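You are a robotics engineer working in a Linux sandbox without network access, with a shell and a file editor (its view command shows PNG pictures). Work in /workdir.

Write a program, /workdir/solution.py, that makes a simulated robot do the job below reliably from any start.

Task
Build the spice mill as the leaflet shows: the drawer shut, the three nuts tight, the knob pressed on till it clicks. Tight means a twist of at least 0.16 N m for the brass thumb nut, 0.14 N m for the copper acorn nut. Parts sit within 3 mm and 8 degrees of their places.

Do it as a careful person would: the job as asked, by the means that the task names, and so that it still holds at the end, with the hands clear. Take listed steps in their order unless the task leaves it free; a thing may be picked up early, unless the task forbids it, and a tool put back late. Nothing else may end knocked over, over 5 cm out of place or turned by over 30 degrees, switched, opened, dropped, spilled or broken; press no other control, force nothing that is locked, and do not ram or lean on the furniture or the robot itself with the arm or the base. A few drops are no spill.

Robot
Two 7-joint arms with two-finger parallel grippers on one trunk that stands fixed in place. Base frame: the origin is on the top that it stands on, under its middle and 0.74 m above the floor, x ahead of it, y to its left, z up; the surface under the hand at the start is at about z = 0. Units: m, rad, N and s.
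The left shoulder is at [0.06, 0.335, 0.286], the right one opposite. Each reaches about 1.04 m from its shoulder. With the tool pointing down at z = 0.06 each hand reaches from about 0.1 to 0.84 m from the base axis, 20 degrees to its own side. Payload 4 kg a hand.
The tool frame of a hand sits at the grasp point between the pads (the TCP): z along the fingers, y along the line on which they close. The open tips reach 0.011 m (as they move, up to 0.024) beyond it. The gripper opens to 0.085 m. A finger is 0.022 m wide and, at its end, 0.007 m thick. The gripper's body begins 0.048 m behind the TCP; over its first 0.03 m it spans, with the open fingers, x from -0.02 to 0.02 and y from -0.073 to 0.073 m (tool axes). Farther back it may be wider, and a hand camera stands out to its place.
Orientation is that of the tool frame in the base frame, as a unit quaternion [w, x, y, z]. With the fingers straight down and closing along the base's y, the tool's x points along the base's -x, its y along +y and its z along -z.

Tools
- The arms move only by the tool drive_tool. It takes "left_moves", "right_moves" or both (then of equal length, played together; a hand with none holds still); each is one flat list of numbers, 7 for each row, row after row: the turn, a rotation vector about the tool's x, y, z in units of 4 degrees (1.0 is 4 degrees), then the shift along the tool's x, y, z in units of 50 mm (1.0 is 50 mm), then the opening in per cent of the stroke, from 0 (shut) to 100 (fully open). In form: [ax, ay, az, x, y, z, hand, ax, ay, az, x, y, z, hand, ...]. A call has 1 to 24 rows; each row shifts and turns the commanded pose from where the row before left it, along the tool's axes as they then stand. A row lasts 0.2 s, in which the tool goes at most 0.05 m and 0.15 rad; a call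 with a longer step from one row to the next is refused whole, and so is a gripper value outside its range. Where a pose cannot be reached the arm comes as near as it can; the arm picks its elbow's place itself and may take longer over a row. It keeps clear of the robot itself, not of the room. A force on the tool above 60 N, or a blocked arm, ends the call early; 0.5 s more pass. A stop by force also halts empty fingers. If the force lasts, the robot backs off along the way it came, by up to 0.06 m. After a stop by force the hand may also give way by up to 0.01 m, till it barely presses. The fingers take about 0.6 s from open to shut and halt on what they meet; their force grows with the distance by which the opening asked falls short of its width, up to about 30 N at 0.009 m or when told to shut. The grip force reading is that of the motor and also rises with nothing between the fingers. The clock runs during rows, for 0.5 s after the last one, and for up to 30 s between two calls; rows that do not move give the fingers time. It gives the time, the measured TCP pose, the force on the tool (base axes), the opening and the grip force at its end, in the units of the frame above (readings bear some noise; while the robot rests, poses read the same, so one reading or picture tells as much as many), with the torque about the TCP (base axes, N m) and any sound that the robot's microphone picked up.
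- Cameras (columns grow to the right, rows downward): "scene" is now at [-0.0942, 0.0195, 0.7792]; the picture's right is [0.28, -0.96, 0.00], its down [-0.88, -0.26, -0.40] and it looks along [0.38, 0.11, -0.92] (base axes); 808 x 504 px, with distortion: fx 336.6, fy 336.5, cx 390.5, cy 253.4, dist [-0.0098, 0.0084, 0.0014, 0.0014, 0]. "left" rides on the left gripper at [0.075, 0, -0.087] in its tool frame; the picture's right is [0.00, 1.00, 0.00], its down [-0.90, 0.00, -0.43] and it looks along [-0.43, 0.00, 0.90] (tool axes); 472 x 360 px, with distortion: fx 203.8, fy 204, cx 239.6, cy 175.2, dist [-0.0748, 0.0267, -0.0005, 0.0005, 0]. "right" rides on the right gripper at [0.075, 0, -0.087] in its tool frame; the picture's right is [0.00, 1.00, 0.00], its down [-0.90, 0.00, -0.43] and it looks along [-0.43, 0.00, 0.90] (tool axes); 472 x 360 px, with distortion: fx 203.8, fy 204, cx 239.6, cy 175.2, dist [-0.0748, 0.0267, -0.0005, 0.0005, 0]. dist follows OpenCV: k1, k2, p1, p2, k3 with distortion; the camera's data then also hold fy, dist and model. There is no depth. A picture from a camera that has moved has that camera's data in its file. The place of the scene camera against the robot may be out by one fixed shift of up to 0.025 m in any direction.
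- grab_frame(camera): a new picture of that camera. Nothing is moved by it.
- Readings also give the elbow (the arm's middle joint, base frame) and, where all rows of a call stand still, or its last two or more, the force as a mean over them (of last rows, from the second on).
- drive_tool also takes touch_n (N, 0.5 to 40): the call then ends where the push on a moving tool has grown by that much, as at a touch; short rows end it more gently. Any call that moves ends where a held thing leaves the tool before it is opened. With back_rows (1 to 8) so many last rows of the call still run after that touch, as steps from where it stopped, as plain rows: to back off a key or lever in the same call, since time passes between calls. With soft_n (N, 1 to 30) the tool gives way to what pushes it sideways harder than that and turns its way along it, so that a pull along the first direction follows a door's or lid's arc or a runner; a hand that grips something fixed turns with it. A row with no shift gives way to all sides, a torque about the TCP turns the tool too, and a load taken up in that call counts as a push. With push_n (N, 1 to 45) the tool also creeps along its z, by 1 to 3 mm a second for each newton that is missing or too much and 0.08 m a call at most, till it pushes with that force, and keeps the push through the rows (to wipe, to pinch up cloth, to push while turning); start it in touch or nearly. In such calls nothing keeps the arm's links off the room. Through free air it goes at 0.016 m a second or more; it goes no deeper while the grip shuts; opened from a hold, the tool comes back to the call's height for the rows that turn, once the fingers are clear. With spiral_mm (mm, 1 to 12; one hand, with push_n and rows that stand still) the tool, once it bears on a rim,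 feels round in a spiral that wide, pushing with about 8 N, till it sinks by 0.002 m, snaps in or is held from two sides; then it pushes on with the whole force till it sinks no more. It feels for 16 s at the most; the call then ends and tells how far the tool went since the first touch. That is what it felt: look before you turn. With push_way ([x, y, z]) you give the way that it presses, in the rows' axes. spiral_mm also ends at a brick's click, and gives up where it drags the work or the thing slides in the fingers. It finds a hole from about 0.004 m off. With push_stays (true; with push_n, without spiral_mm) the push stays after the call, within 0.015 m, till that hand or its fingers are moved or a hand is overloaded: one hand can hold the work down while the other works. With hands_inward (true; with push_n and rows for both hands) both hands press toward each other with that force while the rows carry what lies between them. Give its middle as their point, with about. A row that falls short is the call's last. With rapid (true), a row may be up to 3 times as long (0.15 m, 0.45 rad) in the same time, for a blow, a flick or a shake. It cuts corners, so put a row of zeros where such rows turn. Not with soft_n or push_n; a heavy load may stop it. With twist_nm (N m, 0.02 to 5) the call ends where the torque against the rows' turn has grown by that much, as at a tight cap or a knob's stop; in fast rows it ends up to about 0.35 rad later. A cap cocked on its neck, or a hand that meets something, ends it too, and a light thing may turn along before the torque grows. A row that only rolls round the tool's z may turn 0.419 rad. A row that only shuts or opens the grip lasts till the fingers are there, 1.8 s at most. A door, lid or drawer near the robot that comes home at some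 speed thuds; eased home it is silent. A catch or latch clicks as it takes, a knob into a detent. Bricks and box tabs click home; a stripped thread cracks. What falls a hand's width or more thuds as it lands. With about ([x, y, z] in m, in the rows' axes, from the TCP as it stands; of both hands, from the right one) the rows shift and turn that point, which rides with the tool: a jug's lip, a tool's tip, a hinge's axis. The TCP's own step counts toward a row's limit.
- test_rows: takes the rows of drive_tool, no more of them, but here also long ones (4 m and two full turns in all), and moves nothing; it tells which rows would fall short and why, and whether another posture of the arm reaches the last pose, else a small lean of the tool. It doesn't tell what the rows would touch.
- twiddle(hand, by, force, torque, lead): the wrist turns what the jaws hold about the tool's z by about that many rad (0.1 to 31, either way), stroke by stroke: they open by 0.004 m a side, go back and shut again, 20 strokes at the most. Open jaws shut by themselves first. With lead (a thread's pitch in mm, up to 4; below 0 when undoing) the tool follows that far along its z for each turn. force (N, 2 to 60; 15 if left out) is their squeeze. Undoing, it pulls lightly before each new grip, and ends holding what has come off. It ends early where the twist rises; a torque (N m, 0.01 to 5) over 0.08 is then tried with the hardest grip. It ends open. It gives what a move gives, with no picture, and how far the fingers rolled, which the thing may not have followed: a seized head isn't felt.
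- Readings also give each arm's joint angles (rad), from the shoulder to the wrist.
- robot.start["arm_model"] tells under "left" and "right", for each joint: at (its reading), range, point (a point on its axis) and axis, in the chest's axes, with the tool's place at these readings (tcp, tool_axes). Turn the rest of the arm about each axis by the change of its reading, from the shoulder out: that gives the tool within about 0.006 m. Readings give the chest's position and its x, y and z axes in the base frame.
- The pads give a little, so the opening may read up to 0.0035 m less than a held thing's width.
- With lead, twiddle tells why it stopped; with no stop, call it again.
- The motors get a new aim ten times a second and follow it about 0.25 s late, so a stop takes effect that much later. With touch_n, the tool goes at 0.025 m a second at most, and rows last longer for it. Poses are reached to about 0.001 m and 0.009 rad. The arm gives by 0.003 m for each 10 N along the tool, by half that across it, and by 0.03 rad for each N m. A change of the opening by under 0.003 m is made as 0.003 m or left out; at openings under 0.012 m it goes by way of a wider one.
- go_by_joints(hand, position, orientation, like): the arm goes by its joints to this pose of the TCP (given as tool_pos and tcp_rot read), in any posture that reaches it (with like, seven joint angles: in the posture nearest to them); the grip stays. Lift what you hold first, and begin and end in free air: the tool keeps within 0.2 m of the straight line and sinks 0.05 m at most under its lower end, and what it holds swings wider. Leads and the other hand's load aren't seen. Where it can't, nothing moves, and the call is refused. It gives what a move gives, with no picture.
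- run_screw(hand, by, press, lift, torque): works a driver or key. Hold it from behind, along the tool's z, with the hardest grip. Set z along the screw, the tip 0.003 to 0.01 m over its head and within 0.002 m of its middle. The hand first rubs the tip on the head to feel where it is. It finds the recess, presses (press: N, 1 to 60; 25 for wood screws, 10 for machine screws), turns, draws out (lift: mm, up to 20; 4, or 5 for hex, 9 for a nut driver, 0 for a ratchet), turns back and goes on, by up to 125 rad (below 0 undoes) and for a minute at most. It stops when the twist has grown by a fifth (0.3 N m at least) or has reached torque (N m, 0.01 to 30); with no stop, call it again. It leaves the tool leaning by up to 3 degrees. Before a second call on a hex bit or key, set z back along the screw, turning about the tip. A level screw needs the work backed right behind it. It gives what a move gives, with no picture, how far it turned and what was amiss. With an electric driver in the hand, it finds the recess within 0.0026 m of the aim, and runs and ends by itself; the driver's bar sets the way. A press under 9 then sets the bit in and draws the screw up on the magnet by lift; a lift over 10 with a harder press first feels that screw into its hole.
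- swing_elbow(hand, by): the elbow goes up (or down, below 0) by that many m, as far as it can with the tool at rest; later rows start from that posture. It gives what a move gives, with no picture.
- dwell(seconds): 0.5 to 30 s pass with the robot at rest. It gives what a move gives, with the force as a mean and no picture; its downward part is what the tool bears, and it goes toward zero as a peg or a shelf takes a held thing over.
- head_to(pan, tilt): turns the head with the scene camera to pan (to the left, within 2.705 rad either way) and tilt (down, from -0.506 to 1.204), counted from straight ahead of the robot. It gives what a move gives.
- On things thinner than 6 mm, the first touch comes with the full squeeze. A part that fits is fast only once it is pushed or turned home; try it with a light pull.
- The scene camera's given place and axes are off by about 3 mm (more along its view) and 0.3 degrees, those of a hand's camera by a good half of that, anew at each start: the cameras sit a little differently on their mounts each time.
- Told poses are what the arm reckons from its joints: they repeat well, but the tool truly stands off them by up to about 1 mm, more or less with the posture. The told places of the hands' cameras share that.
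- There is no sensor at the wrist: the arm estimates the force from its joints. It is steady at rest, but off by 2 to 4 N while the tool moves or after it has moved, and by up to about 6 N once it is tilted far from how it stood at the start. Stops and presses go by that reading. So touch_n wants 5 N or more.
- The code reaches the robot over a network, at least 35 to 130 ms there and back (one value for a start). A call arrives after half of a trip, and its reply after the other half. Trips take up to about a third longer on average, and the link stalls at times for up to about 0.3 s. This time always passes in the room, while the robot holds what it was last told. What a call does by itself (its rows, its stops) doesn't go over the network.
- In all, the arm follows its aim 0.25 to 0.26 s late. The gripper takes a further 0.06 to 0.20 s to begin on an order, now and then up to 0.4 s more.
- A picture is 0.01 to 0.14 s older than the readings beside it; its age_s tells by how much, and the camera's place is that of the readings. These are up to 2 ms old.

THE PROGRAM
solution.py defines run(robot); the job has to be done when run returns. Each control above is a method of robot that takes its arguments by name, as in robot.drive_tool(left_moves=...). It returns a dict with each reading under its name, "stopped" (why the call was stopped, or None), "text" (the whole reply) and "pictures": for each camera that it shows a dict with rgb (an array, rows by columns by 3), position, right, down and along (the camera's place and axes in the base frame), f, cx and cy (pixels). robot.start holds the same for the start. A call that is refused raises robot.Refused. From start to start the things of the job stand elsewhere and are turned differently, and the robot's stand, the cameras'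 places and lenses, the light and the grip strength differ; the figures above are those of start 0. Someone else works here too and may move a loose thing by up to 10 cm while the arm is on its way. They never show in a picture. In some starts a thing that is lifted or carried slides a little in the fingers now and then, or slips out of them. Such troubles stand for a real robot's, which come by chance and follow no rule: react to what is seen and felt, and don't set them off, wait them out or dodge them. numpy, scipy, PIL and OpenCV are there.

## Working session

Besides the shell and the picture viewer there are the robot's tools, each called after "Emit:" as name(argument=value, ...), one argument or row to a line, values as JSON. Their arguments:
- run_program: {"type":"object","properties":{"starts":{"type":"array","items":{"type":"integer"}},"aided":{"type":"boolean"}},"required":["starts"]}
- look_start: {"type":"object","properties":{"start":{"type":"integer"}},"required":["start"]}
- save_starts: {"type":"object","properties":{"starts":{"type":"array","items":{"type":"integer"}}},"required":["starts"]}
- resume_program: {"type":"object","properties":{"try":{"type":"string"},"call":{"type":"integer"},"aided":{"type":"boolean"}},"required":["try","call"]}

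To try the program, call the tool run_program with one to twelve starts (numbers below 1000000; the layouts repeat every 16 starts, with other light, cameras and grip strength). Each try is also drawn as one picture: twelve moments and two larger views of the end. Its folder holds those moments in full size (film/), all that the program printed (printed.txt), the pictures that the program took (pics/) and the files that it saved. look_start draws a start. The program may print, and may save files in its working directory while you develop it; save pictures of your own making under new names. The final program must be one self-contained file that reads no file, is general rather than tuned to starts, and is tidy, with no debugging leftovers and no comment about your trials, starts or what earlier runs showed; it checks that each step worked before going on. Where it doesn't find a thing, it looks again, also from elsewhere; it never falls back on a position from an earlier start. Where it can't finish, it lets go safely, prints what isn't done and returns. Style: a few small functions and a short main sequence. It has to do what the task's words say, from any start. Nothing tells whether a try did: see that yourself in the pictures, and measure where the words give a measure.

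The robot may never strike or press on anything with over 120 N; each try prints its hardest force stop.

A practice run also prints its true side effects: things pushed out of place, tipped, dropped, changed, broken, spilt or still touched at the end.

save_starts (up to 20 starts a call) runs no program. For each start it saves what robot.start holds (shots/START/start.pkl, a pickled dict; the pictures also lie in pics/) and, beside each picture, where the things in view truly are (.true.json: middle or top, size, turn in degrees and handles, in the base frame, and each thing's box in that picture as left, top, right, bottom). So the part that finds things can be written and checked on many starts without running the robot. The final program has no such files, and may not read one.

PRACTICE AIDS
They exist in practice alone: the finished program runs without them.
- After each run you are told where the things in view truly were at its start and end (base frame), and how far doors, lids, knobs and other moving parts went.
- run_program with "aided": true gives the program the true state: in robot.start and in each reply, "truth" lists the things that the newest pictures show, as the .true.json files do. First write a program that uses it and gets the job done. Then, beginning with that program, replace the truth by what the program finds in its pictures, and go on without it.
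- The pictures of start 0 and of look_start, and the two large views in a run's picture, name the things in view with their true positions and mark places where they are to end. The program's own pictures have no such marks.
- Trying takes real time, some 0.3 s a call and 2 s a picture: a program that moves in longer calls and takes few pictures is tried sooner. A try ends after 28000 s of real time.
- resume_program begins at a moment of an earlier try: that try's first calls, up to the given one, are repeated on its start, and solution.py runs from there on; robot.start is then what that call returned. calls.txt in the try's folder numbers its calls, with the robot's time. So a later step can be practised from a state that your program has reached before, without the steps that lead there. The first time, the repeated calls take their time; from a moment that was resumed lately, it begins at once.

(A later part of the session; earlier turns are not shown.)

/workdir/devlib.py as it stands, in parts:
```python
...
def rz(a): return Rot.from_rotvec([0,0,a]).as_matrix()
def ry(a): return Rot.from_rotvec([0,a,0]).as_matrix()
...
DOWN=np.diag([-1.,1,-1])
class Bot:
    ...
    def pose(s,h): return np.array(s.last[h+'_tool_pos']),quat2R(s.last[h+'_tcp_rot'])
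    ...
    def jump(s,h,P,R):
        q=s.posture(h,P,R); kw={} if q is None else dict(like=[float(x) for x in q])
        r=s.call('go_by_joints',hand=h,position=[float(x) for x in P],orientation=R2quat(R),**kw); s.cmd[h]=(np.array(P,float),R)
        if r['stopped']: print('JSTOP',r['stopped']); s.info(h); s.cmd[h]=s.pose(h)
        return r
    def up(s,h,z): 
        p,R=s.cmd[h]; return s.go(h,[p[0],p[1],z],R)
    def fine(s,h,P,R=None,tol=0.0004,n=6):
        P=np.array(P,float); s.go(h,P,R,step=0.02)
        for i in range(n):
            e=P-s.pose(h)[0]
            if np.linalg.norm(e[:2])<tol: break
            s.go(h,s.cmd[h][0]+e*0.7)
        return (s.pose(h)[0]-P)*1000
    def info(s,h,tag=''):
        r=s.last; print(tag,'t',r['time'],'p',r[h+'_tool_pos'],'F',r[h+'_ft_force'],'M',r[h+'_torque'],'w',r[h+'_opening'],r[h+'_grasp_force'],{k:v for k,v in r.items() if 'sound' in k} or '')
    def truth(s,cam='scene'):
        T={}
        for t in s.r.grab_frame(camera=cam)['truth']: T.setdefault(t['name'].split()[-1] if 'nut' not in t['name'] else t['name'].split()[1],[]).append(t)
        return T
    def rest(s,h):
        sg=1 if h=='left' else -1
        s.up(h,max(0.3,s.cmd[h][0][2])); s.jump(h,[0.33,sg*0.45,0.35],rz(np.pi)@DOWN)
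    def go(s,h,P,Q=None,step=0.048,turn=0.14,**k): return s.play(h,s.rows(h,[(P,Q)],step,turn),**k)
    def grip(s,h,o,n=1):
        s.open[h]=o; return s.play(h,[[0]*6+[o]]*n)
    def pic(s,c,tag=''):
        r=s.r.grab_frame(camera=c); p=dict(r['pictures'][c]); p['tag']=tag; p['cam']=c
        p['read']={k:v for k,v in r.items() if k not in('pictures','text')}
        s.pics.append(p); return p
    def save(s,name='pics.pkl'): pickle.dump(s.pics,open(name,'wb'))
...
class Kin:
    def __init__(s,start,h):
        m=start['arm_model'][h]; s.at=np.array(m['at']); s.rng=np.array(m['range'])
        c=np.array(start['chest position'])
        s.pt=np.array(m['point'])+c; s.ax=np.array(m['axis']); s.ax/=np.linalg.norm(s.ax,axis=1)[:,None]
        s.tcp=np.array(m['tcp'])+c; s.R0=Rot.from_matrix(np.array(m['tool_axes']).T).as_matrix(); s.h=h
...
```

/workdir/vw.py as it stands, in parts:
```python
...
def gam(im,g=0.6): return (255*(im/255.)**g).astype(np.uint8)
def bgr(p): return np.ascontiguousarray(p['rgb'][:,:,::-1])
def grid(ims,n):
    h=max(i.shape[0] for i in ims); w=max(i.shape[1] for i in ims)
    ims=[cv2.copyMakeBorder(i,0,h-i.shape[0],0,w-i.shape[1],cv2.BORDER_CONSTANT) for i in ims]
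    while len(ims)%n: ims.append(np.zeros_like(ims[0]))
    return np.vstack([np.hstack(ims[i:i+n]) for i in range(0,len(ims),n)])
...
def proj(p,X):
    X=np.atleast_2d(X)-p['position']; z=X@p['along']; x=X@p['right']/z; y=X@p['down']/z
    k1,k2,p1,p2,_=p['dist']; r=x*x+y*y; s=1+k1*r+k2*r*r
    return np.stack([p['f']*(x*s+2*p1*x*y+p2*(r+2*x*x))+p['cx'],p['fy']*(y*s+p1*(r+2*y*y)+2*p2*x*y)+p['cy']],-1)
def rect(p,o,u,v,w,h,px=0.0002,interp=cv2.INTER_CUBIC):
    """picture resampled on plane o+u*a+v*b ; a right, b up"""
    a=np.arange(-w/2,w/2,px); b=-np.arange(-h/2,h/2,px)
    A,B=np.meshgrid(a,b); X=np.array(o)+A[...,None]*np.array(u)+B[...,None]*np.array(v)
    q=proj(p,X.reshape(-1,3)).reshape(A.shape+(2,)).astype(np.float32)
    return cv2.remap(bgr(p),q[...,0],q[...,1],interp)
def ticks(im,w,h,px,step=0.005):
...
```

Emit:
run_program(
  starts=[13],
  aided=true,
)

```text
start 13: the program ran to its end; ended at 358 s after 176 calls; force stops 0; side effects: none; picture: runs/008_start13/film.png
truly, at the start (base frame, m): wooden mill box middle [0.447, 0.107, 0.064], turned -90.0 degrees; small wooden drawer middle [0.289, 0.063, 0.02], turned -124.0 degrees; steel burr spindle middle [0.299, -0.251, 0.013], turned 138.0 degrees; iron burr ring middle [0.326, 0.212, 0.011], turned 83.0 degrees; brass hopper middle [0.446, 0.251, 0.019], turned 24.0 degrees; brass bridge bar middle [0.343, -0.166, 0.022], turned -86.0 degrees; copper pillar middle [0.321, -0.026, 0.02], turned -156.0 degrees; copper pillar middle [0.167, 0.102, 0.02], turned 84.0 degrees; steel crank middle [0.563, -0.242, 0.012], turned 13.0 degrees; brass thumb nut middle [0.499, -0.185, 0.008], turned -96.0 degrees; brass thumb nut middle [0.127, 0.036, 0.008], turned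 -5.0 degrees; copper acorn nut middle [0.181, -0.148, 0.012], turned -49.0 degrees; black crank knob middle [0.2, -0.207, 0.016], turned 120.0 degrees; leaflet middle [0.632, 0.013, 0.133], turned -87.0 degrees; wooden parts board middle [0.392, -0.176, 0.011], turned -87.0 degrees
truly, at the end (base frame, m): wooden mill box middle [0.447, 0.107, 0.064], turned -90.0 degrees; small wooden drawer middle [0.289, 0.063, 0.02], turned -124.0 degrees; steel burr spindle middle [0.299, -0.251, 0.013], turned 138.0 degrees; iron burr ring middle [0.327, 0.213, 0.011], turned 84.0 degrees; brass hopper middle [0.446, 0.251, 0.019], turned 24.0 degrees; brass bridge bar middle [0.341, -0.166, 0.022], turned -86.0 degrees; copper pillar middle [0.321, -0.025, 0.02], turned -156.0 degrees; copper pillar middle [0.167, 0.102, 0.02], turned 84.0 degrees; steel crank middle [0.562, -0.242, 0.012], turned 13.0 degrees; brass thumb nut middle [0.499, -0.186, 0.008], turned -105.0 degrees; brass thumb nut middle [0.127, 0.036, 0.008], turned -5.0 degrees; copper acorn nut middle [0.181, -0.148, 0.012], turned -46.0 degrees; black crank knob middle [0.2, -0.206, 0.016], turned 120.0 degrees; wooden parts board middle [0.392, -0.176, 0.011], turned -87.0 degrees; leaflet middle [0.632, 0.013, 0.133], turned -87.0 degrees
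, 0.2999] F [-0.7, -0.6, -0.6] M [-0.17, -0.03, -0.12] w 0.0493 26.3 
under t 81.2 p [0.4202, 0.1062, 0.3005] F [0.0, -0.3, -0.7] M [-0.18, 0.08, 0.05] w 0.0493 26.8 
pillar t 105.8 p [0.321, -0.0262, 0.05] F [0.6, -1.9, 0.2] M [0.17, -0.01, -0.02] w 0.0167 27.0 
pillar t 109.5 p [0.3214, -0.0261, 0.1989] F [0.8, -1.2, 0.1] M [0.14, 0.06, -0.04] w 0.0167 26.9 
side t 121.4 p [0.4197, 0.1062, 0.3002] F [0.9, 0.1, 2.1] M [-0.3, 0.26, 0.01] w 0.0167 26.8 
under t 122.2 p [0.4197, 0.1063, 0.3001] F [0.6, 0.2, 2.2] M [-0.32, 0.2, 0.0] w 0.0167 27.0 
acorn t 144.9 p [0.1808, -0.148, 0.0299] F [-0.1, -1.1, -0.7] M [-0.02, -0.07, 0.11] w 0.0205 26.6 
acorn t 147.8 p [0.1814, -0.1482, 0.2001] F [1.3, -0.9, -0.2] M [0.03, 0.35, -0.01] w 0.0205 26.6 
side t 158.5 p [0.4197, 0.1067, 0.2999] F [0.0, 0.3, 0.6] M [-0.19, 0.14, 0.11] w 0.0205 26.9 
under t 159.3 p [0.4198, 0.1066, 0.3001] F [0.3, 0.5, -0.4] M [-0.16, 0.1, 0.13] w 0.0205 27.2 
knob t 184.9 p [0.1998, -0.2072, 0.0401] F [-0.6, -0.4, 0.3] M [-0.09, -0.14, 0.1] w 0.0288 26.7 
knob t 188.6 p [0.1999, -0.2074, 0.1998] F [1.0, -1.5, -1.2] M [0.34, 0.16, 0.02] w 0.0288 26.6 
side t 199.2 p [0.4199, 0.106, 0.3] F [0.8, -0.2, 1.0] M [-0.03, 0.2, 0.06] w 0.0288 27.3 
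under t 200.0 p [0.4199, 0.1062, 0.2996] F [0.6, -0.6, 1.4] M [0.01, 0.19, 0.02] w 0.0288 26.9 
thumb t 231.5 p [0.4989, -0.1852, 0.0315] F [-1.0, -0.3, 0.4] M [-0.05, 0.01, 0.12] w 0.0229 26.9 
thumb t 234.6 p [0.4986, -0.185, 0.2001] F [-1.6, 0.4, -3.1] M [0.13, -0.25, -0.21] w 0.022 26.6 
side t 248.1 p [0.4206, -0.1056, 0.3003] F [-1.1, -2.3, -0.8] M [0.31, -0.23, 0.0] w 0.022 26.5 
under t 248.8 p [0.4206, -0.1063, 0.3] F [-1.1, -1.2, 0.3] M [0.24, -0.19, 0.0] w 0.022 26.9 
crank t 272.1 p [0.5632, -0.2419, 0.0252] F [-1.4, 0.1, -0.6] M [0.04, -0.15, 0.07] w 0.0121 26.6 
crank t 275.0 p [0.5624, -0.2425, 0.1999] F [-0.4, -0.4, -2.6] M [0.09, -0.06, 0.04] w 0.0121 26.7 
side t 288.9 p [0.42, -0.1062, 0.3001] F [-1.2, 1.0, -2.2] M [-0.25, -0.24, 0.02] w 0.0121 26.4 
under t 289.7 p [0.4201, -0.1063, 0.2999] F [-1.2, 0.9, -2.2] M [-0.24, -0.25, 0.04] w 0.0121 26.9 
bar t 315.8 p [0.3429, -0.1656, 0.0423] F [0.4, -0.1, 0.6] M [0.06, -0.02, 0.01] w 0.0205 26.7 
bar t 318.9 p [0.343, -0.1658, 0.2003] F [-0.3, -0.5, -3.3] M [0.14, -0.03, -0.23] w 0.0205 26.6 
side t 335.8 p [0.4199, -0.1064, 0.3001] F [-1.6, -0.3, -1.8] M [0.08, -0.24, -0.03] w 0.0205 26.5 
under t 336.6 p [0.4199, -0.1065, 0.2997] F [-2.1, 0.0, -1.0] M [0.08, -0.33, 0.01] w 0.0205 26.9
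```

```bash
cd /workdir; head -20 runs/008_start13/printed.txt | cut -c1-220; python3 -c "
from vw import *
from devlib import *
P=pickle.load(open('runs/008_start13/pics.pkl','rb'))
ims=[]
for p in P:
    if 'side' in p['tag']:
        t,R=p['held']; u,v=proj(p,t+R[:,2]*0.025)[0].astype(int)
        ims.append(up(gam(bgr(p),0.7)[v-50:v+50,u-70:u+70],3))
print(R,np.linalg.norm(t-p['position']))
cv2.imwrite('v/a.png',grid(ims,4))
cv2.imwrite('v/b.png',grid([gam(bgr(p),0.7) for p in P if 'held' in p['tag']],4))
"
```

```text
hopper t 23.5 p [0.4463, 0.251, 0.0397] F [0.9, -1.6, 1.5] M [0.12, 0.08, 0.05] w 0.0715 26.5 
hopper t 26.4 p [0.4462, 0.2513, 0.2004] F [0.8, -1.8, -1.3] M [0.16, 0.16, 0.03] w 0.0715 26.9 
side t 39.7 p [0.4199, 0.1062, 0.2998] F [0.7, -1.2, -0.2] M [-0.04, 0.19, 0.09] w 0.0715 26.3 
under t 40.5 p [0.42, 0.1067, 0.3] F [0.8, -1.1, -0.2] M [-0.06, 0.19, 0.1] w 0.0715 26.9 
ring t 65.0 p [0.3259, 0.2119, 0.0364] F [1.7, -1.1, 1.1] M [-0.01, 0.25, 0.04] w 0.0493 27.0 
ring t 67.9 p [0.3257, 0.2123, 0.2009] F [-0.1, -0.6, -2.2] M [-0.04, 0.0, 0.17] w 0.0493 27.2 
side t 80.4 p [0.4205, 0.1063, 0.2999] F [-0.7, -0.6, -0.6] M [-0.17, -0.03, -0.12] w 0.0493 26.3 
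under t 81.2 p [0.4202, 0.1062, 0.3005] F [0.0, -0.3, -0.7] M [-0.18, 0.08, 0.05] w 0.0493 26.8 
pillar t 105.8 p [0.321, -0.0262, 0.05] F [0.6, -1.9, 0.2] M [0.17, -0.01, -0.02] w 0.0167 27.0 
pillar t 109.5 p [0.3214, -0.0261, 0.1989] F [0.8, -1.2, 0.1] M [0.14, 0.06, -0.04] w 0.0167 26.9 
side t 121.4 p [0.4197, 0.1062, 0.3002] F [0.9, 0.1, 2.1] M [-0.3, 0.26, 0.01] w 0.0167 26.8 
under t 122.2 p [0.4197, 0.1063, 0.3001] F [0.6, 0.2, 2.2] M [-0.32, 0.2, 0.0] w 0.0167 27.0 
acorn t 144.9 p [0.1808, -0.148, 0.0299] F [-0.1, -1.1, -0.7] M [-0.02, -0.07, 0.11] w 0.0205 26.6 
acorn t 147.8 p [0.1814, -0.1482, 0.2001] F [1.3, -0.9, -0.2] M [0.03, 0.35, -0.01] w 0.0205 26.6 
side t 158.5 p [0.4197, 0.1067, 0.2999] F [0.0, 0.3, 0.6] M [-0.19, 0.14, 0.11] w 0.0205 26.9 
under t 159.3 p [0.4198, 0.1066, 0.3001] F [0.3, 0.5, -0.4] M [-0.16, 0.1, 0.13] w 0.0205 27.2 
knob t 184.9 p [0.1998, -0.2072, 0.0401] F [-0.6, -0.4, 0.3] M [-0.09, -0.14, 0.1] w 0.0288 26.7 
knob t 188.6 p [0.1999, -0.2074, 0.1998] F [1.0, -1.5, -1.2] M [0.34, 0.16, 0.02] w 0.0288 26.6 
side t 199.2 p [0.4199, 0.106, 0.3] F [0.8, -0.2, 1.0] M [-0.03, 0.2, 0.06] w 0.0288 27.3 
under t 200.0 p [0.4199, 0.1062, 0.2996] F [0.6, -0.6, 1.4] M [0.01, 0.19, 0.02] w 0.0288 26.9 
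[[-0.0011 -1.     -0.0017]
 [-0.9188  0.0017 -0.3948]
 [ 0.3948  0.0011 -0.9188]] 0.2170180637642867
```

View /workdir/v/a.png

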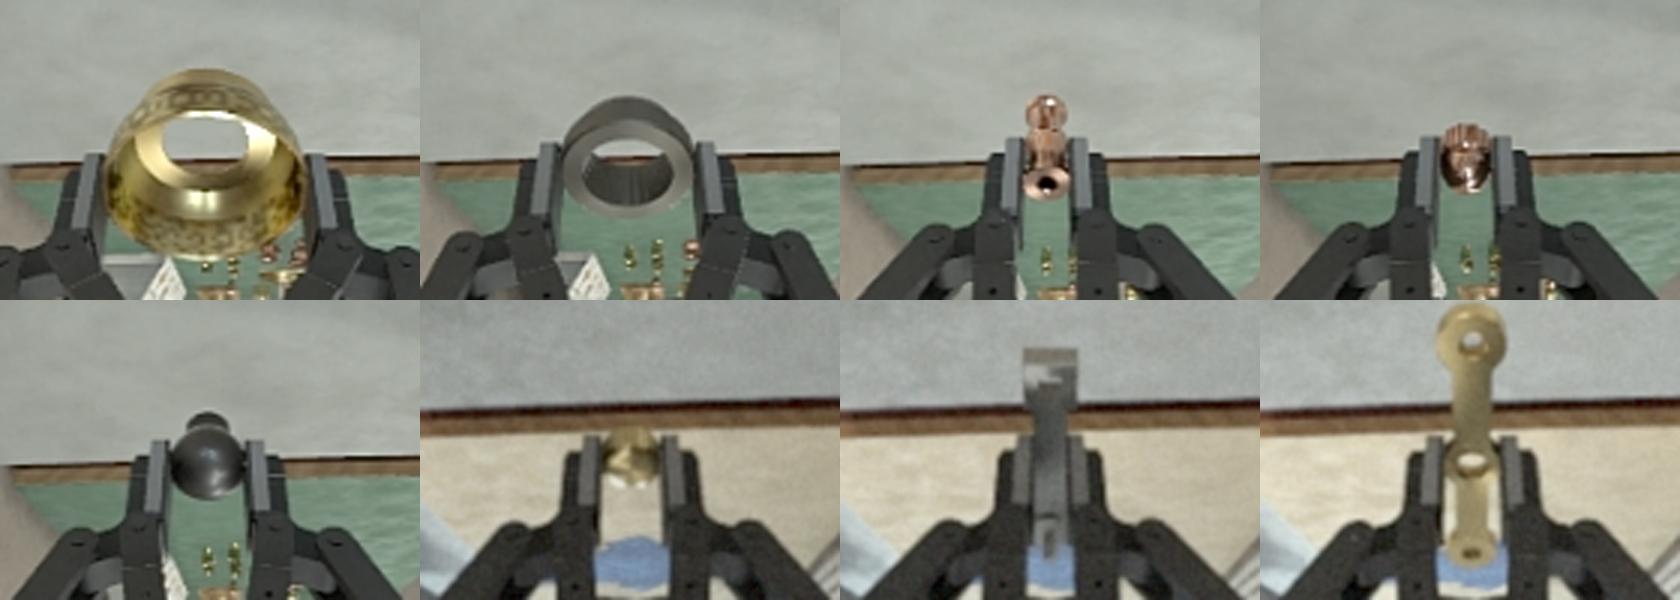

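View /workdir/v/b.png

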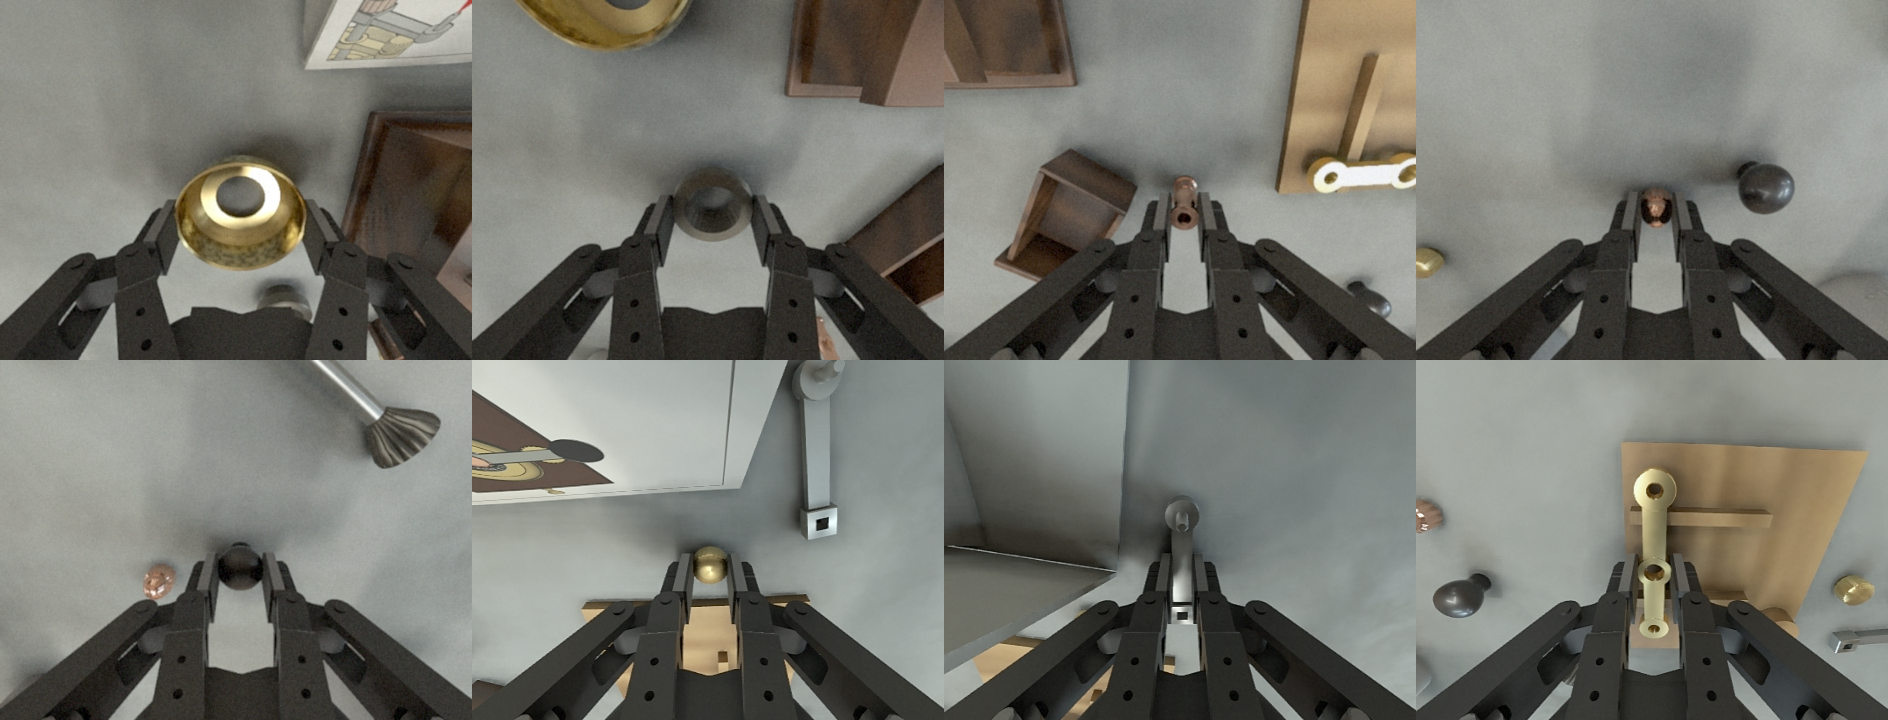

